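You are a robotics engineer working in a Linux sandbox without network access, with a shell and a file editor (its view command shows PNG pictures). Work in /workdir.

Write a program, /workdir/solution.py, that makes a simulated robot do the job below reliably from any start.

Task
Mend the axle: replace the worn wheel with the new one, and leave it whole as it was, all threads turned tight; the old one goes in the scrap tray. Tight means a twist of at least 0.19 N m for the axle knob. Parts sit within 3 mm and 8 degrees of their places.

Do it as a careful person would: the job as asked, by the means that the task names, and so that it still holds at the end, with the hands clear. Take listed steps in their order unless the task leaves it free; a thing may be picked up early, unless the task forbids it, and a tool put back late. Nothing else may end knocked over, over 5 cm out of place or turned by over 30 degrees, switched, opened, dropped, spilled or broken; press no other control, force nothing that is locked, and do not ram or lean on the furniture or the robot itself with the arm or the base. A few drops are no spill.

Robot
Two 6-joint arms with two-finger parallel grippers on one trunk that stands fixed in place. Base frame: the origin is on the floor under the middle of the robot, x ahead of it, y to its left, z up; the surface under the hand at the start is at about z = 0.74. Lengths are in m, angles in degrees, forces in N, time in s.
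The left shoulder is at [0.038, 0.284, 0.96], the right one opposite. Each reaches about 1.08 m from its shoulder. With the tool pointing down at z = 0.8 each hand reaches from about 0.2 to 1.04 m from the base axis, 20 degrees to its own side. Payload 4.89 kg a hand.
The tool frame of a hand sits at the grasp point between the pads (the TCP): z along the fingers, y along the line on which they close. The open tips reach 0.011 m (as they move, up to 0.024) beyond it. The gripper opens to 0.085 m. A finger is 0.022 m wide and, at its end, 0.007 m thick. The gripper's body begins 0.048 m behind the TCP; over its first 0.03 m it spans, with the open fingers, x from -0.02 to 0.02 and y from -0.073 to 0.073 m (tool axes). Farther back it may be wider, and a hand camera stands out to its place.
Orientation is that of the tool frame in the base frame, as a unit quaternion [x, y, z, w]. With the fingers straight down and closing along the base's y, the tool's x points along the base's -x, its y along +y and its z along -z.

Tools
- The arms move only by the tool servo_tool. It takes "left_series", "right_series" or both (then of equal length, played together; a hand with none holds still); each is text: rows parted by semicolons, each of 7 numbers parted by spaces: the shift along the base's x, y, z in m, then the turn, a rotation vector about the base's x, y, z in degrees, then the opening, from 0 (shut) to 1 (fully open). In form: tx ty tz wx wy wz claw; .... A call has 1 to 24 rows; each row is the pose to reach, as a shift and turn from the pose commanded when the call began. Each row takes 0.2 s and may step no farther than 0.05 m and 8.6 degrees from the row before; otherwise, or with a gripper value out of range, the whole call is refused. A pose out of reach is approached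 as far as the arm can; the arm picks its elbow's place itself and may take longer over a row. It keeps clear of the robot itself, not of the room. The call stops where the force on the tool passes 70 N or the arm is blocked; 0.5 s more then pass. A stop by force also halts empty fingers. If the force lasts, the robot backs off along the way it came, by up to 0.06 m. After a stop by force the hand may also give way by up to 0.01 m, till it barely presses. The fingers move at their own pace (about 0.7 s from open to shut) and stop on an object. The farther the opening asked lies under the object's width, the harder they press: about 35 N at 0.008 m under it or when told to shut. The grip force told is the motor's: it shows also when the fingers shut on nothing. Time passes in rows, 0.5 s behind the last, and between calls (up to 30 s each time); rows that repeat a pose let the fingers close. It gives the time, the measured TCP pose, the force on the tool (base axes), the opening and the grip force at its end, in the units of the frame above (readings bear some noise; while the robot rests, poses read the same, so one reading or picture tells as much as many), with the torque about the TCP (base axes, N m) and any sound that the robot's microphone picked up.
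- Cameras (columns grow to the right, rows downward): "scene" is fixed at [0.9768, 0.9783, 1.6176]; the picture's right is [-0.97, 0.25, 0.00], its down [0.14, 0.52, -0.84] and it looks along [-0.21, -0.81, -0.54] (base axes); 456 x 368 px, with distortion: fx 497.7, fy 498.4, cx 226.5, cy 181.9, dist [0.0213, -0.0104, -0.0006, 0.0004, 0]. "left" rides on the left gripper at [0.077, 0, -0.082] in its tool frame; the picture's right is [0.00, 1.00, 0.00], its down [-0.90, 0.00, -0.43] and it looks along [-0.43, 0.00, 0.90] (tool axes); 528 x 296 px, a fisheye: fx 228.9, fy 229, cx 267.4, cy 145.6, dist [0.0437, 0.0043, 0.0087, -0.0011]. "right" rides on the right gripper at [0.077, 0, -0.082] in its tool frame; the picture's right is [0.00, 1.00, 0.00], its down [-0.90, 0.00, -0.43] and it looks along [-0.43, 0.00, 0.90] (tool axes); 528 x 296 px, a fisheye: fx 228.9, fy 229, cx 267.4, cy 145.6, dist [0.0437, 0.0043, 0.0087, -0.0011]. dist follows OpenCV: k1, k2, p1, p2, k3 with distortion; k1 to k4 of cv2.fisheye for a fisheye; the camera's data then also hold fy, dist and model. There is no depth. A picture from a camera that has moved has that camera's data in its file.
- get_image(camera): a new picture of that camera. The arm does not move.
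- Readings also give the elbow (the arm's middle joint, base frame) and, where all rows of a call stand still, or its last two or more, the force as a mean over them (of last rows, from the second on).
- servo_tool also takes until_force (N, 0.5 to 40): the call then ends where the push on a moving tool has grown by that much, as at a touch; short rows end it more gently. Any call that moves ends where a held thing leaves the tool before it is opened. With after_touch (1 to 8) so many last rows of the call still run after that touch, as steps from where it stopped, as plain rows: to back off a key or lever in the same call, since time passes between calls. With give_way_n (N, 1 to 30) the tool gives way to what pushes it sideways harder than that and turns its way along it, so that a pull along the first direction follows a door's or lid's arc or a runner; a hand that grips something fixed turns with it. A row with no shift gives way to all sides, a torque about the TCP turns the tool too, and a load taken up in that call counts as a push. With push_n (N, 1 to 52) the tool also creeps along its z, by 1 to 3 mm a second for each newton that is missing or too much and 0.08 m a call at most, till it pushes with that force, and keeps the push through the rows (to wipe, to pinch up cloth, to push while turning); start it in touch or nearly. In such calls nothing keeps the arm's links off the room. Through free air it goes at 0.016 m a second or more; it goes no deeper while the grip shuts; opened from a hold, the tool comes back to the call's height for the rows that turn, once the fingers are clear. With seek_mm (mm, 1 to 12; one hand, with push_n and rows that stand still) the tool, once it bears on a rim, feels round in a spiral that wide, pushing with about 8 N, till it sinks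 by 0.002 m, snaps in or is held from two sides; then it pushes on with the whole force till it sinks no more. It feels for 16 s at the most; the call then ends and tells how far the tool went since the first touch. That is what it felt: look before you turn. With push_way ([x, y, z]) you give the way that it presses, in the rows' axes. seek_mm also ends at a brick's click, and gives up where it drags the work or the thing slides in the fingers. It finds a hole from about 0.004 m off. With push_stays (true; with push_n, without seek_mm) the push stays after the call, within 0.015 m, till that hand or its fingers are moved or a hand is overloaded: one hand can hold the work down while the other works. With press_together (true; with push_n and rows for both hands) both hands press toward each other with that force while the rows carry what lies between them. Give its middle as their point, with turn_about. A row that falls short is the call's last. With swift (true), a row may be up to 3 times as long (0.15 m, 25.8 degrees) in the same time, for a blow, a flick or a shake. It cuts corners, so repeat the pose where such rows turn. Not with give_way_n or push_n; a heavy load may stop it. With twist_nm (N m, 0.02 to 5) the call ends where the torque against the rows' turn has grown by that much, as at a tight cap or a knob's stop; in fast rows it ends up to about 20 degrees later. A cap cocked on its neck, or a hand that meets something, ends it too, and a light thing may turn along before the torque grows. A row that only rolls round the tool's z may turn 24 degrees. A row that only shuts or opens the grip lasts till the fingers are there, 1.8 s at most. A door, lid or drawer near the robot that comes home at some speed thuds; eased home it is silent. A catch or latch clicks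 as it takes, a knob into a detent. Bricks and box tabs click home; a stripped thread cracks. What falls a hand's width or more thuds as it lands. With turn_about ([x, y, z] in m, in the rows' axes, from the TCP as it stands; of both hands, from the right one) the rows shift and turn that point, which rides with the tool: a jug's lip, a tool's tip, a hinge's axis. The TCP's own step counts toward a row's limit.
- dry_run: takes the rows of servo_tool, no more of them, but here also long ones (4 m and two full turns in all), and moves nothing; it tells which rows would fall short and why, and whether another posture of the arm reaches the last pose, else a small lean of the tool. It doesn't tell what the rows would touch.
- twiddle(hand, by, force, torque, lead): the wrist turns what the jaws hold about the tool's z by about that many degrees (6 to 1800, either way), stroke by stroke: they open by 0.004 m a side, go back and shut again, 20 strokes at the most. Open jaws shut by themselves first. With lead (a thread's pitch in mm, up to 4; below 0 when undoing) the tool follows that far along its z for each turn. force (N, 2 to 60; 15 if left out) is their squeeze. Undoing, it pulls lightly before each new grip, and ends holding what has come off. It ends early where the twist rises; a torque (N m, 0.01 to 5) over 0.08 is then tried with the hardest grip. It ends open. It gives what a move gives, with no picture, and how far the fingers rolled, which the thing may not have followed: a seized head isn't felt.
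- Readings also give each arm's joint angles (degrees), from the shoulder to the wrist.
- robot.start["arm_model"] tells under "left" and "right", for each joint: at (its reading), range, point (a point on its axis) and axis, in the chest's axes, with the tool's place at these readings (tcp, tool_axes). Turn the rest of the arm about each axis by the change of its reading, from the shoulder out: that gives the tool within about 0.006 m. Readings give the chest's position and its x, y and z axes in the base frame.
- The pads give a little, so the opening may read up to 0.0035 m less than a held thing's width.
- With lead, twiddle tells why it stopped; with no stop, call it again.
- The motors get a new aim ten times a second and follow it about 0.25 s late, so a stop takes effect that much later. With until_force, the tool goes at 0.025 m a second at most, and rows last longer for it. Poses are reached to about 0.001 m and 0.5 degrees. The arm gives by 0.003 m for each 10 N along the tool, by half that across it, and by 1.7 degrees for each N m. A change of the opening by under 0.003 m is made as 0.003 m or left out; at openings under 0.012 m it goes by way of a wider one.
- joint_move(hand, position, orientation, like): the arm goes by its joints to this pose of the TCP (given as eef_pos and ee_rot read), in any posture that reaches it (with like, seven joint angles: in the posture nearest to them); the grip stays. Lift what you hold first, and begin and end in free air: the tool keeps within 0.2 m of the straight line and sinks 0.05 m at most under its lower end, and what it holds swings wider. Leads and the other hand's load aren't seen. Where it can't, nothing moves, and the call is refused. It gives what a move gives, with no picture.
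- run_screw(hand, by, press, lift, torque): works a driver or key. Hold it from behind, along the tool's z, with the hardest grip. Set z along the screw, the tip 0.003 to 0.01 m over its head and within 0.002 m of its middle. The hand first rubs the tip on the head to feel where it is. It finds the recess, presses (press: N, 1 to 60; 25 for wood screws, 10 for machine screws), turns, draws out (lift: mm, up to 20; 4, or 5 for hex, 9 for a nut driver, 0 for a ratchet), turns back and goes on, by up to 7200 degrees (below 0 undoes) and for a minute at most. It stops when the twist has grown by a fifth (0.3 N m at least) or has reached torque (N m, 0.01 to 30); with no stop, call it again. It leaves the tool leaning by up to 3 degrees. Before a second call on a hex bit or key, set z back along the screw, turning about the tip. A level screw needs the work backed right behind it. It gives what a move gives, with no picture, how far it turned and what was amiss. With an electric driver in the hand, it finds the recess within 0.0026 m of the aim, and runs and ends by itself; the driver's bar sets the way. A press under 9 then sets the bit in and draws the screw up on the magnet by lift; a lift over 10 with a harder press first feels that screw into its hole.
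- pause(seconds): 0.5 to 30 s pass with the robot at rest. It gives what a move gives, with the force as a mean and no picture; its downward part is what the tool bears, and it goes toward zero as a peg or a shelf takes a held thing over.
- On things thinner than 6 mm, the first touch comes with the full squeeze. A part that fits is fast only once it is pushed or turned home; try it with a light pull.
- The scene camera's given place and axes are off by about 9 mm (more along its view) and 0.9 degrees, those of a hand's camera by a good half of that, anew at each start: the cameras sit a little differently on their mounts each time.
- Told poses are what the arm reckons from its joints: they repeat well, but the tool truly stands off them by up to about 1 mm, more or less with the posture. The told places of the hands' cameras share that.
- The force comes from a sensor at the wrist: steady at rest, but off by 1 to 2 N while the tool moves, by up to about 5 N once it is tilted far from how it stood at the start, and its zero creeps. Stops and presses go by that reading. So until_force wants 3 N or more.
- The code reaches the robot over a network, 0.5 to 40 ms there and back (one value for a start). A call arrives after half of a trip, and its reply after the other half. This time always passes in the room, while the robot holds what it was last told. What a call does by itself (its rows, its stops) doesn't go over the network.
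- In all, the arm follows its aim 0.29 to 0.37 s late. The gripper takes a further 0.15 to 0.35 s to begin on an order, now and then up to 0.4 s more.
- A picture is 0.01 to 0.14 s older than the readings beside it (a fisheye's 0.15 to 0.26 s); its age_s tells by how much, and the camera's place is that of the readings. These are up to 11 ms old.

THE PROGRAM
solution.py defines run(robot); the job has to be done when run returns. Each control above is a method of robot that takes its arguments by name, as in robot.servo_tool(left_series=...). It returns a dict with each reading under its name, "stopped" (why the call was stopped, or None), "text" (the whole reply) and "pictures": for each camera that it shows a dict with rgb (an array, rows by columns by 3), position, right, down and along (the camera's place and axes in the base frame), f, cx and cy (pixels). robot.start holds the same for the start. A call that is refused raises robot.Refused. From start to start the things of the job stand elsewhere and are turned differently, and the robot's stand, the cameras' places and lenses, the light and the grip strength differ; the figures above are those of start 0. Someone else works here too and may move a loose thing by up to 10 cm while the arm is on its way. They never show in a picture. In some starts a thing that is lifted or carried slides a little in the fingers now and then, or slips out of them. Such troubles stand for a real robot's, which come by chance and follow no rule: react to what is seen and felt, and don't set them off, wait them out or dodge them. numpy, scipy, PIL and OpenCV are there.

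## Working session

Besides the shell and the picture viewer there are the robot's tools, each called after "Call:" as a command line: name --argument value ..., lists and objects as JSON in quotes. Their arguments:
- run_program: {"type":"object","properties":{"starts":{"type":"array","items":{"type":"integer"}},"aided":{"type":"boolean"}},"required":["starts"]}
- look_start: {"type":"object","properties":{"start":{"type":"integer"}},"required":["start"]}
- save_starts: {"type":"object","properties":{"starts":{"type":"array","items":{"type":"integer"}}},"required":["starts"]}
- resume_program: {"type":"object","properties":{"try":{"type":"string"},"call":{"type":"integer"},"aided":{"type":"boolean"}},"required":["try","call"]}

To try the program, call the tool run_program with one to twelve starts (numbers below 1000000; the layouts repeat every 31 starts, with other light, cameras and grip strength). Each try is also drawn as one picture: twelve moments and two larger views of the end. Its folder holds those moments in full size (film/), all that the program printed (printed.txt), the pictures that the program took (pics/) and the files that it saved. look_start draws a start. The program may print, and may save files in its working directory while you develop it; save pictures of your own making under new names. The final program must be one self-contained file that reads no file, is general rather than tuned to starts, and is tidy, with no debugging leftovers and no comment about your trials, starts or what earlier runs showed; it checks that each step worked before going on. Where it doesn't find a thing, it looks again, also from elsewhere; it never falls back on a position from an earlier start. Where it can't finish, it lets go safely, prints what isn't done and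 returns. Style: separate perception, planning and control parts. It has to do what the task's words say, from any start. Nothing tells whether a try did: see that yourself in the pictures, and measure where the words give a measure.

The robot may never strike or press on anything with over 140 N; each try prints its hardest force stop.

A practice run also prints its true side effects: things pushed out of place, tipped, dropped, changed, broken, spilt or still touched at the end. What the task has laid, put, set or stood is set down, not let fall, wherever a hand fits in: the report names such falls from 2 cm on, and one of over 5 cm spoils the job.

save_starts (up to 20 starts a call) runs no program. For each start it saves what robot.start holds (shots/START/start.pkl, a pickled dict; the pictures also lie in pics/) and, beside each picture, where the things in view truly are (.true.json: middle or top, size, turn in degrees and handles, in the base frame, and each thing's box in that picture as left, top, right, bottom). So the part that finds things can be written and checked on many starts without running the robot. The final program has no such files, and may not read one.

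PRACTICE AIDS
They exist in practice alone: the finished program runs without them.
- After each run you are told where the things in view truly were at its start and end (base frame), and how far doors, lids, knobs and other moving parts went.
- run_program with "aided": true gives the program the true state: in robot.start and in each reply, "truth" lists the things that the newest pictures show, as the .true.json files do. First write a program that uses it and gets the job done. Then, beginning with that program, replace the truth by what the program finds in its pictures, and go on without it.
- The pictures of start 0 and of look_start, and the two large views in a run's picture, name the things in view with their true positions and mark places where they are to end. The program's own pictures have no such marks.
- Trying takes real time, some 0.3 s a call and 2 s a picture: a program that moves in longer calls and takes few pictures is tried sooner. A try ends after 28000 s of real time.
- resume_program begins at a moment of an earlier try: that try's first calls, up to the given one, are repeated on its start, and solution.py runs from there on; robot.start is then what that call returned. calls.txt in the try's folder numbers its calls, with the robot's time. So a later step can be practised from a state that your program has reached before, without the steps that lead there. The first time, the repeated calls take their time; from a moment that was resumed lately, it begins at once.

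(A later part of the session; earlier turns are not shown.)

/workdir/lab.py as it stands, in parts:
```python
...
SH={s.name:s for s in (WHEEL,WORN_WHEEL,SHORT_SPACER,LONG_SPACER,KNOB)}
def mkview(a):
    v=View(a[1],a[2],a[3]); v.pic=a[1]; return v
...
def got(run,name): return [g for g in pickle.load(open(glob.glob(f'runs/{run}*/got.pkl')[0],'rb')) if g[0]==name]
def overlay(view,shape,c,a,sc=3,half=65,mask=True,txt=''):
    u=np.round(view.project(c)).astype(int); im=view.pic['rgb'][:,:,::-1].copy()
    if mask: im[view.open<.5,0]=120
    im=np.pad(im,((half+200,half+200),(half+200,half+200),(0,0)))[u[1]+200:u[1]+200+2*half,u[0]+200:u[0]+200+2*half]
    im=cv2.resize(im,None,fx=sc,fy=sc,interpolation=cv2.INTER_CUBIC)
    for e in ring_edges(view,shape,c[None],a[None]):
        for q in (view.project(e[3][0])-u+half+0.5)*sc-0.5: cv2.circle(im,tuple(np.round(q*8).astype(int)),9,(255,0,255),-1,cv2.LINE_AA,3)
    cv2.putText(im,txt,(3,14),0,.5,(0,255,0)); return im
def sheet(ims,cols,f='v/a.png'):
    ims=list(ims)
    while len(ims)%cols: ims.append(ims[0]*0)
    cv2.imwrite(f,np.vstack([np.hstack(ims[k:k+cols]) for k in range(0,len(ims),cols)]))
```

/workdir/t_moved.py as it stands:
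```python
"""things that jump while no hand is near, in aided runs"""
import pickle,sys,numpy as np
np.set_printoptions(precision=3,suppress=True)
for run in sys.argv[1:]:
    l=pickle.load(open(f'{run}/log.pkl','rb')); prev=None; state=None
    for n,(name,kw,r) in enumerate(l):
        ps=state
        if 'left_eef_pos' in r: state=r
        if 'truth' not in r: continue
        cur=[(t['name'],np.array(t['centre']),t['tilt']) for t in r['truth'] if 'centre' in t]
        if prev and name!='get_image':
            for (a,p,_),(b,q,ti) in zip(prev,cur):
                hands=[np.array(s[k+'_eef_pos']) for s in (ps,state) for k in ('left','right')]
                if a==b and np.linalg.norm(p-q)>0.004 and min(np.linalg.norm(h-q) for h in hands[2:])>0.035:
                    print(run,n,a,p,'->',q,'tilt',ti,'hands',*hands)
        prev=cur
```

Call:
run_program --starts '[85,86,87,88,89,90,91,92]' --aided true

```text
start 85: the program ran to its end; ended at 970 s after 563 calls; force stops 0; side effects: none; picture: runs/018_start85/film.png
truly, at the start (base frame, m): wheel middle [0.85, -0.1, 0.789], turned 90.0 degrees; wheel middle [0.895, 0.157, 0.749], turned 34.0 degrees; long spacer middle [0.85, -0.1, 0.844], turned 90.0 degrees; wheel middle [0.85, -0.1, 0.867], turned 90.0 degrees; wheel middle [0.85, -0.1, 0.899], turned 90.0 degrees; axle knob middle [0.85, -0.1, 0.918], turned 90.0 degrees; worn wheel middle [0.85, -0.1, 0.821], turned 90.0 degrees; scrap tray top [0.712, 0.177, 0.744], turned 65.0 degrees; axle leaflet middle [0.641, -0.186, 0.873], turned 109.0 degrees
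truly, at the end (base frame, m): wheel middle [0.85, -0.1, 0.789], turned 90.0 degrees; wheel middle [0.85, -0.1, 0.821], turned 137.0 degrees; long spacer middle [0.85, -0.1, 0.844], turned 98.0 degrees; wheel middle [0.85, -0.101, 0.867], turned 4.0 degrees; short spacer middle [1.077, -0.409, 0.75], turned 7.0 degrees; wheel middle [0.53, -0.362, 0.749], turned 164.0 degrees; axle knob middle [0.9, -0.376, 0.748], turned 147.0 degrees; worn wheel middle [0.725, 0.17, 0.753], turned -38.0 degrees; scrap tray top [0.712, 0.177, 0.744], turned 65.0 degrees
Stopped at putting the axle together: the short spacer could not be put in its place. Not done: putting the axle together, tightening the knob, checking the tray.
real 1039 s, sim 970 s, calls 563

start 86: the program ran to its end; ended at 735 s after 377 calls; force stops 0; side effects: none; picture: runs/018_start86/film.png
truly, at the start (base frame, m): wheel middle [0.6, 0.1, 0.789], turned -90.0 degrees; short spacer middle [0.6, 0.1, 0.805], turned -90.0 degrees; wheel middle [0.639, -0.077, 0.749], turned -174.0 degrees; long spacer middle [0.6, 0.1, 0.844], turned -90.0 degrees; wheel middle [0.6, 0.1, 0.867], turned -90.0 degrees; short spacer middle [0.6, 0.1, 0.883], turned -90.0 degrees; wheel middle [0.6, 0.1, 0.899], turned -90.0 degrees; axle knob middle [0.6, 0.1, 0.918], turned -90.0 degrees; worn wheel middle [0.6, 0.1, 0.821], turned -90.0 degrees; scrap tray top [0.456, -0.085, 0.744], turned -167.0 degrees
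truly, at the end (base frame, m): wheel middle [0.6, 0.1, 0.789], turned -90.0 degrees; short spacer middle [0.6, 0.1, 0.805], turned -90.0 degrees; wheel middle [0.6, 0.1, 0.821], turned 126.0 degrees; long spacer middle [0.6, 0.1, 0.844], turned -83.0 degrees; wheel middle [0.6, 0.1, 0.867], turned -91.0 degrees; short spacer middle [0.6, 0.099, 0.883], turned -83.0 degrees; wheel middle [0.601, 0.099, 0.899], turned -77.0 degrees; axle knob middle [0.6, 0.1, 0.918], turned 14.0 degrees; worn wheel middle [0.459, -0.097, 0.753], turned -113.0 degrees; scrap tray top [0.456, -0.085, 0.744], turned -167.0 degrees
The axle is mended and the worn wheel is in the scrap tray.
real 820 s, sim 735 s, calls 377

start 87: the program ran to its end; ended at 703 s after 368 calls; force stops 0; side effects: none; picture: runs/018_start87/film.png
truly, at the start (base frame, m): wheel middle [0.75, 0.15, 0.789], turned -90.0 degrees; wheel middle [0.635, 0.101, 0.749], turned 96.0 degrees; long spacer middle [0.75, 0.15, 0.844], turned -90.0 degrees; wheel middle [0.75, 0.15, 0.867], turned -90.0 degrees; wheel middle [0.75, 0.15, 0.899], turned -90.0 degrees; axle knob middle [0.75, 0.15, 0.918], turned -90.0 degrees; worn wheel middle [0.75, 0.15, 0.821], turned -90.0 degrees; scrap tray top [0.822, -0.108, 0.744], turned -114.0 degrees
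truly, at the end (base frame, m): wheel middle [0.75, 0.15, 0.789], turned -90.0 degrees; wheel middle [0.75, 0.15, 0.821], turned 89.0 degrees; long spacer middle [0.75, 0.149, 0.844], turned -89.0 degrees; wheel middle [0.75, 0.149, 0.867], turned -86.0 degrees; short spacer middle [0.75, 0.149, 0.883], turned -86.0 degrees; wheel middle [0.75, 0.149, 0.899], turned 64.0 degrees; axle knob middle [0.75, 0.15, 0.918], turned -8.0 degrees; worn wheel middle [0.824, -0.109, 0.753], turned -105.0 degrees; scrap tray top [0.822, -0.108, 0.744], turned -114.0 degrees
The axle is mended and the worn wheel is in the scrap tray.
real 743 s, sim 703 s, calls 368

start 88: the program ran to its end; ended at 768 s after 429 calls; force stops 0; side effects: wa wheel2 on the floor; picture: runs/018_start88/film.png
truly, at the start (base frame, m): wheel middle [0.65, 0.15, 0.789], turned -90.0 degrees; short spacer middle [0.65, 0.15, 0.805], turned -90.0 degrees; wheel middle [0.539, 0.067, 0.749], turned 10.0 degrees; long spacer middle [0.65, 0.15, 0.844], turned -90.0 degrees; wheel middle [0.65, 0.15, 0.867], turned -90.0 degrees; short spacer middle [0.65, 0.15, 0.883], turned -90.0 degrees; wheel middle [0.65, 0.15, 0.899], turned -90.0 degrees; axle knob middle [0.65, 0.15, 0.918], turned -90.0 degrees; worn wheel middle [0.65, 0.15, 0.821], turned -90.0 degrees; scrap tray top [0.455, -0.107, 0.744], turned -106.0 degrees; scrap tray middle [0.455, -0.107, 0.755], turned -106.0 degrees
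truly, at the end (base frame, m): wheel middle [0.65, 0.15, 0.789], turned -89.0 degrees; short spacer middle [0.65, 0.15, 0.805], turned -89.0 degrees; wheel middle [0.651, 0.15, 0.821], turned 9.0 degrees; long spacer middle [0.65, 0.15, 0.844], turned -79.0 degrees; wheel middle [0.996, -0.571, 0.009], turned -40.0 degrees; short spacer middle [0.65, 0.149, 0.883], turned -81.0 degrees; wheel middle [0.65, 0.15, 0.867], turned -90.0 degrees; axle knob middle [0.525, 0.175, 0.748], turned -31.0 degrees; worn wheel middle [0.467, -0.111, 0.753], turned -89.0 degrees; scrap tray top [0.455, -0.107, 0.744], turned -106.0 degrees
Stopped at putting the axle together: the wheel is nowhere to be seen. Not done: putting the axle together, tightening the knob, checking the tray.
real 817 s, sim 768 s, calls 429

start 89: the program ran to its end; ended at 880 s after 421 calls; force stops 0; side effects: none; picture: runs/018_start89/film.png
truly, at the start (base frame, m): wheel middle [0.7, 0.1, 0.789], turned -90.0 degrees; wheel middle [0.643, -0.026, 0.749], turned -138.0 degrees; long spacer middle [0.7, 0.1, 0.844], turned -90.0 degrees; wheel middle [0.7, 0.1, 0.867], turned -90.0 degrees; wheel middle [0.7, 0.1, 0.899], turned -90.0 degrees; axle knob middle [0.7, 0.1, 0.918], turned -90.0 degrees; worn wheel middle [0.7, 0.1, 0.821], turned -90.0 degrees; scrap tray top [0.638, -0.213, 0.744], turned -106.0 degrees; scrap tray middle [0.638, -0.213, 0.755], turned -106.0 degrees
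truly, at the end (base frame, m): wheel middle [0.7, 0.1, 0.789], turned -91.0 degrees; wheel middle [0.7, 0.1, 0.821], turned -169.0 degrees; long spacer middle [0.7, 0.1, 0.844], turned -85.0 degrees; wheel middle [0.7, 0.099, 0.867], turned -96.0 degrees; short spacer middle [0.626, 0.385, 0.75], turned 59.0 degrees; wheel middle [0.576, 0.175, 0.749], turned 63.0 degrees; axle knob middle [0.576, 0.074, 0.748], turned -40.0 degrees; worn wheel middle [0.652, -0.216, 0.753], turned -91.0 degrees; scrap tray top [0.638, -0.213, 0.744], turned -106.0 degrees
Stopped at putting the axle together: the wheel could not be put in its place. Not done: putting the axle together, tightening the knob, checking the tray.
real 1420 s, sim 880 s, calls 421

start 90: the program ran to its end; ended at 667 s after 374 calls; force stops 0; side effects: none; picture: runs/018_start90/film.png
truly, at the start (base frame, m): wheel middle [0.8, -0.2, 0.789], turned 90.0 degrees; wheel middle [0.918, -0.168, 0.749], turned -139.0 degrees; long spacer middle [0.8, -0.2, 0.844], turned 90.0 degrees; wheel middle [0.8, -0.2, 0.867], turned 90.0 degrees; wheel middle [0.8, -0.2, 0.899], turned 90.0 degrees; axle knob middle [0.8, -0.2, 0.918], turned 90.0 degrees; worn wheel middle [0.8, -0.2, 0.821], turned 90.0 degrees; scrap tray top [0.879, 0.089, 0.744], turned 94.0 degrees; axle leaflet middle [0.549, -0.241, 0.873], turned 81.0 degrees
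truly, at the end (base frame, m): wheel middle [0.8, -0.2, 0.789], turned 90.0 degrees; short spacer middle [0.8, -0.2, 0.805], turned 90.0 degrees; wheel middle [0.8, -0.2, 0.821], turned -169.0 degrees; long spacer middle [0.821, -0.242, 0.782], turned 104.0 degrees; wheel middle [0.776, -0.45, 0.749], turned 97.0 degrees; short spacer middle [0.888, -0.326, 0.747], turned 19.0 degrees; wheel middle [0.725, -0.299, 0.749], turned 90.0 degrees; axle knob middle [0.775, -0.351, 0.748], turned 156.0 degrees; worn wheel middle [0.879, 0.088, 0.753], turned -115.0 degrees; scrap tray top [0.879, 0.089, 0.744], turned 94.0 degrees
Stopped at putting the axle together: the long spacer could not be put in its place. Not done: putting the axle together, tightening the knob, checking the tray.
real 724 s, sim 667 s, calls 374

start 91: the program ran to its end; ended at 342 s after 168 calls; force stops 0; side effects: none; picture: runs/018_start91/film.png
truly, at the start (base frame, m): wheel middle [0.85, -0.15, 0.789], turned 90.0 degrees; wheel middle [0.94, -0.069, 0.749], turned 73.0 degrees; long spacer middle [0.85, -0.15, 0.844], turned 90.0 degrees; wheel middle [0.85, -0.15, 0.867], turned 90.0 degrees; wheel middle [0.85, -0.15, 0.899], turned 90.0 degrees; axle knob middle [0.85, -0.15, 0.918], turned 90.0 degrees; worn wheel middle [0.85, -0.15, 0.821], turned 90.0 degrees; scrap tray top [0.86, 0.141, 0.744], turned 54.0 degrees; axle leaflet middle [0.607, -0.111, 0.873], turned 97.0 degrees
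truly, at the end (base frame, m): wheel middle [0.85, -0.15, 0.789], turned 90.0 degrees; wheel middle [0.94, -0.069, 0.749], turned 73.0 degrees; long spacer middle [0.85, -0.15, 0.844], turned 90.0 degrees; wheel middle [0.85, -0.149, 0.867], turned 90.0 degrees; short spacer middle [0.86, -0.164, 0.883], turned 75.0 degrees; wheel middle [0.8, -0.4, 0.749], turned 74.0 degrees; axle knob middle [0.825, -0.299, 0.748], turned 161.0 degrees; worn wheel middle [0.85, -0.15, 0.821], turned 90.0 degrees; scrap tray top [0.86, 0.141, 0.744], turned 54.0 degrees
Stopped at taking the axle apart: the short spacer could not be put in its place. Not done: taking the axle apart, scrapping the worn wheel, putting the axle together, tightening the knob, checking the tray.
real 407 s, sim 342 s, calls 168

start 92: the program ran to its end; ended at 754 s after 400 calls; force stops 0; side effects: none; picture: runs/018_start92/film.png
truly, at the start (base frame, m): wheel middle [0.6, 0.1, 0.789], turned -90.0 degrees; wheel middle [0.551, -0.032, 0.749], turned -18.0 degrees; long spacer middle [0.6, 0.1, 0.844], turned -90.0 degrees; wheel middle [0.6, 0.1, 0.867], turned -90.0 degrees; wheel middle [0.6, 0.1, 0.899], turned -90.0 degrees; axle knob middle [0.6, 0.1, 0.918], turned -90.0 degrees; worn wheel middle [0.6, 0.1, 0.821], turned -90.0 degrees; scrap tray top [0.729, -0.146, 0.744], turned -83.0 degrees
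truly, at the end (base frame, m): wheel middle [0.6, 0.1, 0.789], turned -90.0 degrees; short spacer middle [0.6, 0.1, 0.805], turned -90.0 degrees; wheel middle [0.551, -0.032, 0.749], turned -18.0 degrees; long spacer middle [0.534, 0.026, 0.75], turned 175.0 degrees; wheel middle [0.594, 0.304, 0.749], turned 97.0 degrees; short spacer middle [0.7, 0.225, 0.747], turned -73.0 degrees; wheel middle [0.476, 0.175, 0.749], turned -90.0 degrees; axle knob middle [0.519, 0.081, 0.748], turned -11.0 degrees; worn wheel middle [0.744, -0.144, 0.753], turned -67.0 degrees; scrap tray top [0.729, -0.146, 0.744], turned -83.0 degrees
Stopped at putting the axle together: the wheel could not be put in its place. Not done: putting the axle together, tightening the knob, checking the tray.
real 755 s, sim 754 s, calls 400
```

```bash
cd /workdir && for s in 85 89; do echo "=== $s"; grep -n DROP runs/018_start$s/notes.txt;  awk '/DROP/{f=1} f' runs/018_start$s/notes.txt | grep -v " slide \| thread \| seek \|seated? wheel 0.[78]" | cut -c1-165 | head -75; done
```

```text
=== 85
23:  96   190 DROP wheel [0.6023 -0.3135 1.078]
29: 112   218 DROP short spacer [0.6857 -0.2271 1.039]
35: 129   247 DROP wheel [0.8594 -0.1413 0.9674]
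  96   190 DROP wheel [0.6023 -0.3135 1.078]
  98   192 PRINT Trying again: the arm stopped on its way: the held thing left the tool
 100   194 stray [0.8669 0.1558 0.7657] 0.4096
 103   198 inspect [0.8669 0.1558 0.7657] [0.894 0.1555 0.7491] [0 0 1] 0.7692
 106   201 inspect [0.8943 0.1557 0.7491] [0 0 1] 0.7927 ([0.8946 0.1564 0.7487], [-0.0119 -0.0316 0.9994]) 0.7916
 106   201 move short spacer right [0.8498 -0.101 0.9023 15 0] 0 table [0.4498 -0.201 0.7401]
 112   218 DROP short spacer [0.6857 -0.2271 1.039]
 114   221 PRINT Trying again: the arm stopped on its way: the held thing left the tool
 116   222 stray [0.8822 0.1452 0.7471] 0.9178
 119   226 inspect [0.8822 0.1452 0.7471] [0.8968 0.1598 0.7471] [0 0 1] 0.8819
 122   229 inspect [0.8965 0.1596 0.7471] [0 0 1] 0.9112 ([0.8995 0.1647 0.7426], [-0.0293 -0.0591 0.9978]) 0.9131
 122   229 move wheel right [0.8456 -0.0968 0.8835 -45 35] 35 table [0.8748 -0.276 0.7401]
 129   247 DROP wheel [0.8594 -0.1413 0.9674]
 131   249 PRINT Trying again: the arm stopped on its way: the held thing left the tool
 138   258 seated? wheel 0.172
 144   273 felt False
 147   275 stray [0.9054 -0.2678 0.7657] 0.6335
 151   279 inspect [0.9054 -0.2678 0.7657] [0.9193 -0.2804 0.7491] [0 0 1] 0.7471
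 156   286 inspect [0.9201 -0.2814 0.7491] [0 0 1] 0.7447 ([0.92 -0.281 0.7481], [0.0007 -0.0077 1]) 0.7872
 156   286 move long spacer right [0.8458 -0.0941 0.8582 -60 35] 35 table [0.8498 -0.251 0.7401]
 168   318 put long spacer table [0.5799 0.0786 -0.0077]
 170   322 STEP scrapping the worn wheel
 170   322 move worn wheel right [0.8521 -0.1066 0.8377 112.5 35] 35 table [0.5248 0.074 0.7401]
 182   352 put worn wheel table [0.2086 0.391 0.436]
 184   356 move worn wheel left [0.5191 0.0764 0.7657 -22.5 35] 35 tray None
 207   388 calibrated left [0.4693 4.085 -5.109 4.708 5.986 9.7] [0.5255 0.0728 0.749] 0.4195
 207   388 move worn wheel left [0.5199 0.0752 0.7656 -22.5 35] 35 tray None
 210   393 confirm worn wheel [0.5252 0.0732 0.749] [-0.3094 0.4068 0] 0.877
 218   405 tray [0.709 0.174 64] [0.713 0.175 65]
 220   410 put worn wheel tray [0.5035 -0.4567 0.253]
 222   415 STEP putting the axle together
 222   415 move wheel left [0.8943 0.1556 0.7629 -7.5 0] 0 table [0.5248 0.099 0.7401]
 225   420 confirm wheel [0.8862 0.1705 0.7491] [-8.073 14.85 0] 0.03254
 225   420 PRINT Trying again: the wheel is not where it was
 230   425 gone short spacer [0.8965 0.1596 0.7471]
 230   425 gone wheel [0.8943 0.1557 0.7491]
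 230   425 stray [0.8646 0.0712 0.7491] 0.7859
 233   428 inspect [0.8646 0.0712 0.7491] [0.8642 0.0714 0.7491] [0 0 1] 0.8185
 237   436 inspect [0.8648 0.0712 0.7491] [0 0 1] 0.8679 ([0.8649 0.0711 0.7486], [-0.0087 0.0071 0.9999]) 0.8762
 241   442 stray [0.8648 0.0865 0.7508] 0.6178
 244   445 inspect [0.8648 0.0865 0.7508] [0.8744 0.0795 0.7508] [0.78 0.6257 0] 0.9255
 247   451 inspect [0.8667 0.0727 0.7471] [0 0 1] 0.6836 ([0.8655 0.0728 0.7487], [0.0438 -0.1005 0.994]) 0.7777
 250   458 stray [0.8709 0.0368 0.7657] 0.4838
 253   461 inspect [0.8709 0.0368 0.7657] [0.8518 0.0614 0.7657] [0.7489 0.6627 0] 0.4922
 256   467 inspect [0.8644 0.0712 0.7491] [0 0 1] 0.8271 ([0.8644 0.071 0.7487], [0.001 0.0227 0.9997]) 0.8417
 256   467 move wheel left [0.8648 0.0712 0.7629 -15 0] 0 table [0.5248 0.099 0.7401]
 259   474 confirm wheel [0.8644 0.0713 0.7491] [-0.3813 0.1692 0] 0.9169
 269   491 put wheel table [0.0705 -0.168 0.0993]
 271   495 move wheel right [0.5189 0.0983 0.7655 7.5 35] 35 axle None
 277   507 confirm wheel [0.5242 0.098 0.7491] [-0.5276 -1.044 0] 0.8194
 289   532 put wheel axle [0.2503 -0.3338 0.1501]
 293   540 move long spacer right [0.8537 -0.2578 0.7682 120 35] 35 axle None
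 296   544 confirm long spacer [0.8515 -0.2547 0.7541] [1.692 -3.738 0] 0.6429
 309   576 put long spacer axle [-1.38 3.78 0.1243]
 313   584 seated? long spacer 0.7393
 313   584 move wheel right [0.9209 -0.2873 0.7655 97.5 35] 35 axle None
 317   592 confirm wheel [0.9204 -0.2816 0.7491] [0.3269 -0.2052 0] 0.7977
 329   616 put wheel axle [-0.8901 1.585 -0.0235]
 333   622 PRINT Trying again: no arm has a way to move the short spacer
 337   629 gone wheel [0.8644 0.0712 0.7491]
 337   629 stray [1.056 0.5836 0.7508] 0.5208
 341   639 inspect [1.056 0.5836 0.7508] [1.036 0.5594 0.7508] [0.1749 0.9846 0] 0.5607
 344   644 inspect [1.024 0.562 0.7508] [-0.8875 0.4608 0] 0.4528 ([1.024 0.5621 0.7523], [-0.8867 0.4623 0.0097]) 0.4481
 398   728 stray [0.5301 -0.3632 0.7491] 0.8262
 402   733 inspect [0.5301 -0.3632 0.7491] [0.5296 -0.3637 0.7491] [0 0 1] 0.8295
 405   736 inspect [0.5298 -0.3638 0.7491] [0 0 1] 0.7812 ([0.5303 -0.3624 0.7478], [-0.0048 -0.0221 0.9997]) 0.7953
 405   736 move short spacer left [1.006 0.5718 0.765 152.6 -55] 35 table [0.5248 0.074 0.7401]
 409   749 confirm short spacer [1.027 0.562 0.7508] [2.614 -0.031 0] 0.3181
 409   749 PRINT Trying again: the short spacer is not where it was
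 415   757 stray [0.9303 0.5788 0.7508] 0.7011
 418   760 inspect [0.9303 0.5788 0.7508] [0.9548 0.5663 0.7508] [-0.8695 0.4939 0] 0.6893
 421   766 inspect [0.9586 0.5732 0.7508] [-0.87 0.4931 0] 0.4319 ([0.9582 0.5724 0.7498], [-0.8703 0.4925 0.0096]) 0.4327
 424   769 stray [0.777 0.2116 0.7508] 0.7768
 427   774 inspect [0.777 0.2116 0.7508] [0.7788 0.2134 0.7548] [0.9861 -0.1664 0] 0.7063
 431   781 inspect [0.7784 0.2183 0.7548] [-0.9686 0.2485 0] 0.5449 ([0.7784 0.2183 0.7548], [-0.9686 0.2485 0]) 0.5449
=== 89
23:  97   197 DROP wheel [0.6241 0.1452 0.8898]
65: 241   469 DROP short spacer [0.6996 0.1988 0.8799]
  97   197 DROP wheel [0.6241 0.1452 0.8898]
  99   199 PRINT Trying again: the arm stopped on its way: the held thing left the tool
 106   209 seated? wheel 0.1613
 112   225 felt False
 115   229 stray [0.6242 0.1429 0.7481] 0.9147
 118   232 inspect [0.6242 0.1429 0.7481] [0.6238 0.1447 0.7481] [0 0 1] 0.9684
 122   240 inspect [0.6237 0.1447 0.7481] [0 0 1] 0.9057 ([0.6236 0.1446 0.748], [0.0076 0.0067 0.9999]) 0.9064
 122   240 move short spacer left [0.7 0.0999 0.9013 -15 0] 0 table [0.7 0.2499 0.7391]
 133   262 put short spacer table [-0.2425 -0.1362 0.4992]
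 135   266 move wheel left [0.6943 0.1015 0.8825 -15 35] 35 table [0.6 0.2499 0.7391]
 147   290 put wheel table [0.0022 0.0301 0.8076]
 149   294 move long spacer left [0.6924 0.102 0.8572 -15 35] 35 table [0.5 0.1499 0.7391]
 160   319 put long spacer table [0.4066 0.332 0.4571]
 162   323 STEP scrapping the worn wheel
 162   323 move worn wheel left [0.6942 0.1015 0.8367 -15 35] 35 tray None
 171   345 tray [0.635 -0.218 74] [0.639 -0.213 74]
 173   350 put worn wheel tray [0.9617 0.0204 -0.0398]
 175   355 STEP putting the axle together
 175   355 move wheel left [0.638 -0.027 0.7645 15 35] 35 axle None
 178   358 confirm wheel [0.6439 -0.025 0.7481] [0.1696 0.4374 0] 0.8223
 190   381 put wheel axle [0.3746 -0.4185 0.1139]
 194   390 move long spacer left [0.4922 0.151 0.7672 -7.5 35] 35 axle None
 197   394 confirm long spacer [0.5014 0.1505 0.7531] [1.327 0.5253 0] 0.8985
 209   416 put long spacer axle [0.5763 -0.8013 -0.4979]
 213   424 seated? long spacer 0.5899
 213   424 move wheel left [0.5941 0.2507 0.7645 -7.5 35] 35 axle None
 216   427 confirm wheel [0.601 0.2503 0.7481] [1.001 0.3387 0] 0.825
 228   448 put wheel axle [-0.0457 -0.5595 -0.3968]
 232   455 move short spacer left [0.7 0.2499 0.7653 0 0] 0 axle None
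 236   460 confirm short spacer [0.6992 0.2497 0.7461] [-0.7812 -0.1935 0] 0.8781
 241   469 DROP short spacer [0.6996 0.1988 0.8799]
 243   471 PRINT Trying again: the arm stopped on its way: the held thing left the tool
 252   485 seated? short spacer 0.6267
 252   485 move wheel left [0.6237 0.1447 0.7619 -165 0] 0 axle None
 256   490 confirm wheel [0.6232 0.1439 0.7481] [-0.4789 -0.828 0] 0.945
 273   534 PRINT Trying again: the wheel does not go down to its seat
 280   547 put wheel table [1.135 -0.4197 0.3003]
 282   551 move wheel left [0.575 0.1749 0.7619 -15 0] 0 axle None
 285   553 confirm wheel [0.5767 0.1746 0.7481] [1.629 -0.3384 0] 0.9535
 289   560 PRINT Trying again: the wheel did not come up: stopped in row 10 (left hand): the held thing left the tool; the commanded pose is now the measured one
 294   566 stray [0.573 0.1671 0.7481] 0.9238
 297   569 inspect [0.573 0.1671 0.7481] [0.5744 0.1672 0.7481] [0 0 1] 0.9743
 300   575 inspect [0.5748 0.1671 0.7481] [0 0 1] 0.8646 ([0.5747 0.1669 0.7471], [0.0051 0.0062 1]) 0.8986
 300   575 move wheel left [0.5748 0.1671 0.7619 -15 0] 0 axle None
 303   581 confirm wheel [0.5749 0.1672 0.7481] [0.1879 0.0357 0] 0.962
 320   639 PRINT Trying again: the wheel does not go down to its seat
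 327   651 put wheel table [0.6103 0.1188 0.0992]
 329   655 move wheel left [0.575 0.1749 0.7619 -15 0] 0 axle None
 332   658 confirm wheel [0.5757 0.1752 0.7481] [0.7065 0.3022 0] 0.9587
 349   713 PRINT Trying again: the wheel does not go down to its seat
 356   726 put wheel table [0.4838 -0.0812 0.1986]
 358   730 move wheel left [0.575 0.1749 0.7619 -15 0] 0 axle None
 361   732 confirm wheel [0.5755 0.1755 0.7481] [0.4772 0.5957 0] 0.9616
 375   753 down? -13.9 1
 380   784 PRINT Trying again: the wheel does not go down to its seat
 387   796 put wheel table [0.6919 -0.1155 0]
 389   801 move wheel left [0.575 0.1749 0.7619 -15 0] 0 axle None
 392   803 confirm wheel [0.5759 0.1752 0.7481] [0.9027 0.2996 0] 0.9553
 409   857 PRINT Trying again: the wheel does not go down to its seat
 416   870 put wheel table [0.135 -0.6002 0.3002]
 421   880 PRINT Stopped at putting the axle together: the wheel could not be put in its place. Not done: putting the axle together, tightening the knob, checking th
```

```bash
cd /workdir && for s in 90 91 92; do echo "=== $s"; grep -n DROP runs/018_start$s/notes.txt;  awk '/DROP/{f=1} f' runs/018_start$s/notes.txt | grep -v " slide \| thread \| seek \|seated? wheel 0.[78]\| put \| tray \[" | cut -c1-150 | head -42; done
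```

```text
=== 90
36: 153   311 DROP worn wheel [0.7286 0.0107 0.8188]
57: 233   445 DROP long spacer [0.8204 -0.2422 0.9442]
 153   311 DROP worn wheel [0.7286 0.0107 0.8188]
 155   314 PRINT Trying again: the arm stopped on its way: the held thing left the tool
 159   319 stray [0.7319 0.0096 0.749] 0.7839
 162   322 inspect [0.7319 0.0096 0.749] [0.732 0.0097 0.749] [0 0 1] 0.7687
 167   331 inspect [0.7312 0.011 0.749] [0 0 1] 0.8127 ([0.7316 0.0107 0.748], [-0.0101 -0.0206 0.9997]) 0.8706
 167   331 move worn wheel left [0.7312 0.011 0.7631 -97.5 0] 0 tray None
 187   360 calibrated left [0.6905 -4.001 8.123 0.5652 4.107 5.68] [0.7317 0.0107 0.7492] 0.1763
 187   360 move worn wheel left [0.7317 0.0107 0.7633 -97.5 0] 0 tray None
 190   365 confirm worn wheel [0.7318 0.0106 0.7492] [0.1708 -0.0428 0] 0.9695
 202   388 STEP putting the axle together
 202   388 move wheel right [0.918 -0.1741 0.7654 90 35] 35 axle None
 207   399 confirm wheel [0.9179 -0.1682 0.749] [-0.1178 -0.1096 0] 0.8173
 223   431 move long spacer right [0.8716 -0.3577 0.7681 67.5 35] 35 axle None
 227   435 confirm long spacer [0.8743 -0.3507 0.754] [-0.2658 -0.3688 0] 0.8797
 233   445 DROP long spacer [0.8204 -0.2422 0.9442]
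 235   448 PRINT Trying again: the arm stopped on its way: the held thing left the tool
 244   461 seated? long spacer 0.4013
 250   482 felt False
 253   486 stray [0.7652 -0.0584 0.754] 0.8696
 257   491 inspect [0.7652 -0.0584 0.754] [0.7802 -0.0361 0.7507] [0.3767 0.9263 0] 0.8178
 262   499 inspect [0.7784 -0.0351 0.7507] [0.2245 0.9745 0] 0.4934 ([0.7788 -0.0344 0.7513], [0.2488 0.9587 0.1376]) 0.4994
 262   499 move long spacer right [0.7784 -0.0351 0.7662 77.03 0] 0 table [0.8996 -0.3254 0.74]
 266   506 confirm long spacer [0.7776 -0.0386 0.7507] [-0.7318 -3.47 0] 0.6247
 278   529 move long spacer right [0.8886 -0.3254 0.7681 -0 35] -55 table [0.8746 -0.3504 0.74]
 281   532 confirm long spacer [0.904 -0.3269 0.7507] [4.441 -1.507 0] 0.5519
 281   532 PRINT Trying again: the long spacer is not where it was
 286   537 stray [0.835 -0.2354 0.754] 0.8349
 289   541 inspect [0.835 -0.2354 0.754] [0.8369 -0.2144 0.754] [0 0 1] 0.7973
 294   549 inspect [0.8369 -0.2145 0.754] [0 0 1] 0.4547 ([0.8361 -0.2172 0.7555], [0.0201 0.191 0.9814]) 0.444
 294   549 PRINT Trying again: no arm has a way to move the long spacer
 298   553 stray [0.727 -0.2862 0.754] 0.8584
 301   558 inspect [0.727 -0.2862 0.754] [0.7209 -0.301 0.754] [0 0 1] 0.8293
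 304   564 inspect [0.7211 -0.301 0.754] [0 0 1] 0.678 ([0.7235 -0.3009 0.7532], [-0.1414 0.0119 0.9899]) 0.7348
 304   564 PRINT Trying again: no arm has a way to move the long spacer
 308   568 stray [0.8873 -0.3343 0.754] 0.8013
 311   573 inspect [0.8873 -0.3343 0.754] [0.8956 -0.3126 0.7507] [0.5233 0.8522 0] 0.8074
 315   580 inspect [0.8945 -0.3116 0.7507] [0.4266 0.9045 0] 0.5002 ([0.895 -0.3102 0.7505], [0.4182 0.9011 0.1147]) 0.5002
 315   580 move long spacer right [0.8884 -0.3244 0.7649 -115.3 -55] 35 axle None
 318   585 confirm long spacer [0.8924 -0.3168 0.7507] [-2.048 -5.224 0] 0.5898
 318   585 PRINT Trying again: the long spacer is not where it was
 323   591 stray [0.8889 -0.3212 0.754] 0.9108
 326   594 inspect [0.8889 -0.3212 0.754] [0.8889 -0.3203 0.754] [0 0 1] 0.8861
=== 91
26: 111   224 DROP short spacer [0.8587 -0.1651 0.9573]
 111   224 DROP short spacer [0.8587 -0.1651 0.9573]
 113   226 PRINT Trying again: the arm stopped on its way: the held thing left the tool
 121   237 seated? short spacer 0.6621
 121   237 move short spacer right [0.8506 -0.1495 0.9031 7.5 0] 0 table [0.9256 -0.2995 0.7409]
 124   246 PRINT Trying again: the hand met something on its way to the short spacer: stopped in row 12 (right hand): the force on the tool changed by
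 126   251 move short spacer right [0.8506 -0.1495 0.9031 7.5 0] 0 table [0.9256 -0.2995 0.7409]
 129   257 PRINT Trying again: the hand met something on its way to the short spacer: stopped in row 12 (right hand): the force on the tool changed by
 131   261 move short spacer right [0.8506 -0.1495 0.9031 7.5 0] 0 table [0.9256 -0.2995 0.7409]
 134   267 PRINT Trying again: the hand met something on its way to the short spacer: stopped in row 12 (right hand): the force on the tool changed by
 136   272 move short spacer right [0.8506 -0.1495 0.9031 7.5 0] 0 table [0.9256 -0.2995 0.7409]
 139   278 PRINT Trying again: the hand met something on its way to the short spacer: stopped in row 12 (right hand): the force on the tool changed by
 141   283 move short spacer right [0.8506 -0.1495 0.9031 7.5 0] 0 table [0.9256 -0.2995 0.7409]
 144   289 PRINT Trying again: the hand met something on its way to the short spacer: stopped in row 12 (right hand): the force on the tool changed by
 146   294 move short spacer right [0.8506 -0.1495 0.9031 7.5 0] 0 table [0.9256 -0.2995 0.7409]
 149   300 PRINT Trying again: the hand met something on its way to the short spacer: stopped in row 12 (right hand): the force on the tool changed by
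 151   304 move short spacer right [0.8506 -0.1495 0.9031 7.5 0] 0 table [0.9256 -0.2995 0.7409]
 154   310 PRINT Trying again: the hand met something on its way to the short spacer: stopped in row 12 (right hand): the force on the tool changed by
 156   315 move short spacer right [0.8506 -0.1495 0.9031 7.5 0] 0 table [0.9256 -0.2995 0.7409]
 159   321 PRINT Trying again: the hand met something on its way to the short spacer: stopped in row 12 (right hand): the force on the tool changed by
 161   326 move short spacer right [0.8506 -0.1495 0.9031 7.5 0] 0 table [0.9256 -0.2995 0.7409]
 164   332 PRINT Trying again: the hand met something on its way to the short spacer: stopped in row 12 (right hand): the force on the tool changed by
=== 92
20:  87   173 DROP knob [0.5193 0.0836 0.9345]
34: 147   283 DROP wheel [0.601 0.1418 0.9659]
42: 181   351 DROP long spacer [0.5198 0.077 0.9203]
  87   173 DROP knob [0.5193 0.0836 0.9345]
  89   175 PRINT Trying again: the arm stopped on its way: the held thing left the tool
  96   186 seated? knob 0.1954
 102   199 felt False
 105   204 stray [0.5194 0.0851 0.7486] 0.9818
 108   207 inspect [0.5194 0.0851 0.7486] [0.5193 0.0842 0.7486] [0 0 1] 0.9797
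 113   216 inspect [0.5191 0.0843 0.7486] [0 0 1] 0.952 ([0.5191 0.0843 0.7484], [0.004 -0.0038 1]) 0.9533
 113   216 move wheel left [0.6007 0.1002 0.9129 -15 0] 0 table [0.4757 0.1752 0.7401]
 126   241 move short spacer left [0.6007 0.1002 0.9023 -15 0] 0 table [0.7007 0.2252 0.7401]
 139   266 move wheel left [0.5949 0.1017 0.8835 -15 35] 35 table [0.6007 0.2502 0.7401]
 147   283 DROP wheel [0.601 0.1418 0.9659]
 149   286 PRINT Trying again: the arm stopped on its way: the held thing left the tool
 157   298 seated? wheel 0.1882
 163   316 felt False
 166   319 stray [0.5947 0.3017 0.7491] 0.7505
 170   323 inspect [0.5947 0.3017 0.7491] [0.5951 0.3035 0.7491] [0 0 1] 0.8315
 174   331 inspect [0.5953 0.3039 0.7491] [0 0 1] 0.8445 ([0.5952 0.3036 0.7488], [0.012 0.019 0.9997]) 0.844
 174   331 move long spacer left [0.5931 0.1022 0.8582 -15 35] 35 table [0.4257 0.0502 0.7401]
 181   351 DROP long spacer [0.5198 0.077 0.9203]
 183   354 PRINT Trying again: the arm stopped on its way: the held thing left the tool
 191   366 seated? long spacer 0.3312
 197   387 felt False
 200   392 stray [0.2286 -0.4271 0.7541] 0.6098
 203   398 inspect [0.2286 -0.4271 0.7541] [0.2144 -0.4462 0.7541] [0 0 1] 0.2681
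 203   398 stray [0.8292 -0.5868 0.7508] 0.5939
 210   414 inspect [0.8292 -0.5868 0.7508] [0.8204 -0.5766 0.7508] [-0.0696 0.9976 0] 0.6692
 213   420 inspect [0.8276 -0.5832 0.7508] [-0.4704 0.8824 0] 0.6567 ([0.8293 -0.5823 0.7525], [-0.4702 0.8826 0.0061]) 0.6549
 213   420 STEP scrapping the worn wheel
 213   420 move worn wheel left [0.5948 0.1018 0.8377 -15 35] 35 tray None
 228   460 STEP putting the axle together
 228   460 move wheel left [0.5461 -0.0338 0.7655 15 35] 35 axle None
 231   463 confirm wheel [0.5523 -0.0315 0.7491] [0.4262 0.6904 0] 0.83
 233   467 PRINT Trying again: the hand met something on its way to the wheel: stopped in row 8 (left hand): the force on the tool changed by as much 
 238   474 stray [0.5508 -0.0327 0.7491] 0.8327
 241   478 inspect [0.5508 -0.0327 0.7491] [0.5517 -0.0318 0.7491] [0 0 1] 0.8447
 245   486 inspect [0.552 -0.0319 0.7491] [0 0 1] 0.845 ([0.5521 -0.0319 0.7488], [-0.0035 0.0032 1]) 0.8524
 245   486 move wheel left [0.5463 -0.0334 0.7655 15 35] 35 axle None
 249   494 confirm wheel [0.5525 -0.0315 0.7491] [0.5243 0.3691 0] 0.8321
 251   498 PRINT Trying again: the hand met something on its way to the wheel: stopped in row 8 (left hand): the force on the tool changed by as much 
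 256   505 stray [0.5506 -0.0323 0.7491] 0.8395
 259   509 inspect [0.5506 -0.0323 0.7491] [0.5519 -0.0317 0.7491] [0 0 1] 0.843
 263   517 inspect [0.552 -0.0319 0.7491] [0 0 1] 0.849 ([0.5521 -0.0319 0.749], [-0.0047 0.0027 1]) 0.8521
```

```bash
cd /workdir && cat t_slide.py | head -30; python3 t_slide.py runs/013* runs/016* runs/017* 2>&1 | cut -c1-150 | head -50
```

```text
"""true in-hand motion of the held part, per call, in aided runs"""
import pickle,sys,glob,numpy as np
from scipy.spatial.transform import Rotation as R
np.set_printoptions(precision=1,suppress=True)
for run in sys.argv[1:]:
    l=pickle.load(open(f'{run}/log.pkl','rb')); last={}; state=None; have=0
    for n,(name,kw,r) in enumerate(l):
        if 'left_eef_pos' in r: state=r
        if 'truth' not in r: continue
        have+=1
        for side in ('left','right'):
            p=np.array(state[side+'_eef_pos']); A=R.from_quat(state[side+'_ee_rot']).as_matrix()
            c=[t for t in r['truth'] if 'centre' in t and np.linalg.norm(np.array(t['centre'])-p)<0.03 and abs(t['size'][0]-state[side+'_width'])<0.005]
            if not c or state[side+'_grasp_force']<10: last[side]=None; continue
            t=min(c,key=lambda t:np.linalg.norm(np.array(t['centre'])-p-0.012*A[:,2])); q=(np.array(t['centre'])-p)@A*1000
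            if last.get(side) is not None and np.linalg.norm(q-last[side][1])>2.5:
                print(run,last[side][0],'->',n,name,t['name'],'pitch %.0f'%np.degrees(np.arccos(-A[2,2])),'tool',q-last[side][1],'world',A@(q-last[side][1]),'tilt',last[side][2],t['tilt'],'z %.3f'%p[2])
            last[side]=n,q,t['tilt']
    print(run,'replies with truth',have,'of',len(l))
runs/013_start39 213 -> 214 servo_tool wheel pitch 0 tool [-0.1 -0.3 -4.5] world [-0.1 -0.4  4.5] tilt 0 0 z 1.086
runs/013_start39 216 -> 217 servo_tool wheel pitch 0 tool [ 0.  -0.4 -5.8] world [-0.3 -0.3  5.8] tilt 0 0 z 0.811
runs/013_start39 334 -> 335 servo_tool wheel pitch 0 tool [-0.6 -0.1  6.9] world [ 0.6  0.2 -6.9] tilt 0 0 z 0.956
runs/013_start39 replies with truth 451 of 451
runs/013_start52 replies with truth 383 of 383
runs/013_start54 94 -> 95 servo_tool wheel pitch 0 tool [-0.2 -0.4  5.6] world [ 0.  -0.4 -5.6] tilt 1 1 z 0.814
runs/013_start54 replies with truth 428 of 428
runs/016_start62 158 -> 159 servo_tool worn wheel pitch 20 tool [2.3 0.4 4.8] world [-0.6 -0.2 -5.3] tilt 0 1 z 0.816
runs/016_start62 replies with truth 338 of 338
runs/016_start63 replies with truth 399 of 399
runs/016_start64 replies with truth 384 of 384
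runs/016_start65 114 -> 115 servo_tool wheel pitch 35 tool [ 2.8 -0.1  3.6] world [-0.2 -0.  -4.5] tilt 0 1 z 0.983
runs/016_start65 175 -> 176 servo_tool long spacer pitch 35 tool [ 1.7  1.  -2. ] world [-2.2  1.6  0.7] tilt 0 1 z 0.972
runs/016_start65 replies with truth 317 of 317
runs/016_start66 227 -> 228 servo_tool wheel pitch 0 tool [ 0.7 -0.1 11. ] world [ -0.7  -0.  -11. ] tilt 0 0 z 0.812
runs/016_start66 replies with truth 313 of 313
runs/016_start67 replies with truth 321 of 321
runs/016_start68 replies with truth 336 of 336
runs/016_start69 replies with truth 333 of 333
runs/016_start70 293 -> 294 servo_tool wheel pitch 0 tool [ 1.  -0.1  4.5] world [-0.9 -0.3 -4.5] tilt 0 1 z 0.975
runs/016_start70 replies with truth 380 of 380
runs/016_start71 replies with truth 313 of 313
runs/016_start72 replies with truth 318 of 318
runs/016_start73 replies with truth 351 of 351
runs/017_start72 replies with truth 343 of 343
runs/017_start74 252 -> 253 servo_tool wheel pitch 0 tool [-0.1 -0.   2.8] world [ 0.1  0.  -2.8] tilt 0 0 z 0.813
runs/017_start74 replies with truth 346 of 346
runs/017_start75 150 -> 151 servo_tool long spacer pitch 35 tool [1.6 0.1 2. ] world [-0.   0.2 -2.6] tilt 1 2 z 0.818
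runs/017_start75 263 -> 264 servo_tool short spacer pitch 0 tool [ 0.5  0.4 -3.4] world [-0.4  0.6  3.4] tilt 0 0 z 0.968
runs/017_start75 replies with truth 375 of 375
runs/017_start76 replies with truth 342 of 342
runs/017_start77 replies with truth 336 of 336
runs/017_start78 replies with truth 379 of 379
runs/017_start79 183 -> 184 servo_tool long spacer pitch 35 tool [ 3.4 -0.9 -0.6] world [-3.2 -0.4 -1.5] tilt 0 1 z 0.969
runs/017_start79 replies with truth 333 of 333
runs/017_start80 replies with truth 375 of 375
runs/017_start81 replies with truth 375 of 375
runs/017_start82 replies with truth 341 of 341
runs/017_start83 replies with truth 408 of 408
runs/017_start84 replies with truth 380 of 380
```

```bash
cd /workdir && python3 t_moved.py runs/013* runs/016* runs/017* 2>&1 | cut -c1-160 | head -20; nproc; (for s in 85 88 90 92; do python3 rp.py 018_start$s & done; wait) && cat > t18.py <<'E'
from lab import *
ims=[]
for run in ('018_start85','018_start90','018_start92'):
    for h,call,args,res in got(run,'find_any_way_up'):
        if len(args[0])==2 and 'spacer' in args[1] and len(ims)<24:
            vs=[mkview(a) for a in args[0]]
            ims.append(np.hstack([overlay(v,SH[args[1]],res[0],res[1],sc=2,half=45,txt=t) for v,t in zip(vs,('%s:%d'%(run[-2:],call),'%.2f'%res[2]))]))
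sheet(ims,4)
E
python3 t18.py
```

```text
runs/013_start39 345 wheel [ 0.833 -0.164  0.951] -> [ 0.811 -0.257  0.757] tilt 158 hands [0.45  0.546 1.151] [ 0.833 -0.164  0.97 ] [0.45  0.546 1.151] [ 0.77
runs/013_start39 345 axle knob [ 0.775 -0.25   0.748] -> [ 0.771 -0.248  0.748] tilt 0 hands [0.45  0.546 1.151] [ 0.833 -0.164  0.97 ] [0.45  0.546 1.151] [ 0.
runs/013_start39 346 wheel [ 0.811 -0.257  0.757] -> [ 0.814 -0.262  0.749] tilt 180 hands [0.45  0.546 1.151] [ 0.776 -0.35   0.812] [0.45  0.546 1.151] [ 0.77
runs/013_start54 317 wheel [ 0.451 -0.2    0.749] -> [ 0.446 -0.185  0.749] tilt 0 hands [0.45  0.546 1.151] [ 0.527 -0.328  1.118] [0.45  0.546 1.15 ] [ 0.452 
runs/013_start54 318 wheel [ 0.446 -0.185  0.749] -> [ 0.425 -0.121  0.749] tilt 0 hands [0.45  0.546 1.15 ] [ 0.452 -0.201  0.813] [0.45  0.546 1.151] [ 0.452 
runs/016_start63 247 wheel [ 0.724 -0.277  0.799] -> [ 0.723 -0.279  0.749] tilt 0 hands [0.45  0.546 1.151] [ 0.73  -0.28   0.816] [0.45  0.546 1.151] [ 0.757 
runs/016_start64 273 wheel [ 0.776 -0.301  0.749] -> [ 0.731 -0.328  0.749] tilt 0 hands [0.45  0.545 1.15 ] [ 0.814 -0.166  0.924] [0.45  0.545 1.15 ] [ 0.775 
runs/016_start68 167 long spacer [0.575 0.124 0.754] -> [0.584 0.18  0.754] tilt 0 hands [0.793 0.101 0.983] [ 0.45  -0.546  1.15 ] [0.567 0.126 0.819] [ 0.45  
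runs/016_start68 168 long spacer [0.584 0.18  0.754] -> [0.588 0.206 0.754] tilt 0 hands [0.567 0.126 0.819] [ 0.45  -0.546  1.15 ] [0.568 0.126 0.819] [ 0.45  
runs/016_start69 153 wheel [ 0.378 -0.012  0.749] -> [ 0.311 -0.016  0.749] tilt 0 hands [ 0.603 -0.113  0.839] [ 0.45  -0.546  1.15 ] [ 0.373 -0.005  0.815] [ 
runs/016_start72 170 wheel [0.668 0.146 0.824] -> [0.715 0.099 0.763] tilt 46 hands [0.646 0.152 0.837] [ 0.45  -0.546  1.15 ] [0.646 0.152 0.837] [ 0.45  -0.54
runs/016_start72 170 wheel [0.774 0.175 0.749] -> [0.778 0.182 0.749] tilt 0 hands [0.646 0.152 0.837] [ 0.45  -0.546  1.15 ] [0.646 0.152 0.837] [ 0.45  -0.546
runs/016_start72 171 wheel [0.715 0.099 0.763] -> [0.728 0.107 0.749] tilt 0 hands [0.646 0.152 0.837] [ 0.45  -0.546  1.15 ] [0.646 0.152 0.977] [ 0.45  -0.546
runs/016_start73 159 wheel [ 0.705 -0.121  0.799] -> [ 0.689 -0.061  0.749] tilt 0 hands [ 0.699 -0.117  0.815] [ 0.45  -0.545  1.15 ] [0.719 0.008 0.902] [ 0.4
runs/017_start83 162 worn wheel [0.901 0.    0.749] -> [ 0.811 -0.038  0.749] tilt 0 hands [0.451 0.545 1.15 ] [ 0.853 -0.054  0.909] [0.45  0.546 1.15 ] [0.872
runs/017_start84 158 axle leaflet [ 0.576 -0.241  0.873] -> [ 0.579 -0.244  0.873] tilt 0 hands [0.45  0.546 1.15 ] [0.678 0.128 0.84 ] [0.45  0.546 1.15 ] [0.6
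2
018_start88 96
018_start90 123
018_start92 135
018_start85 206
```

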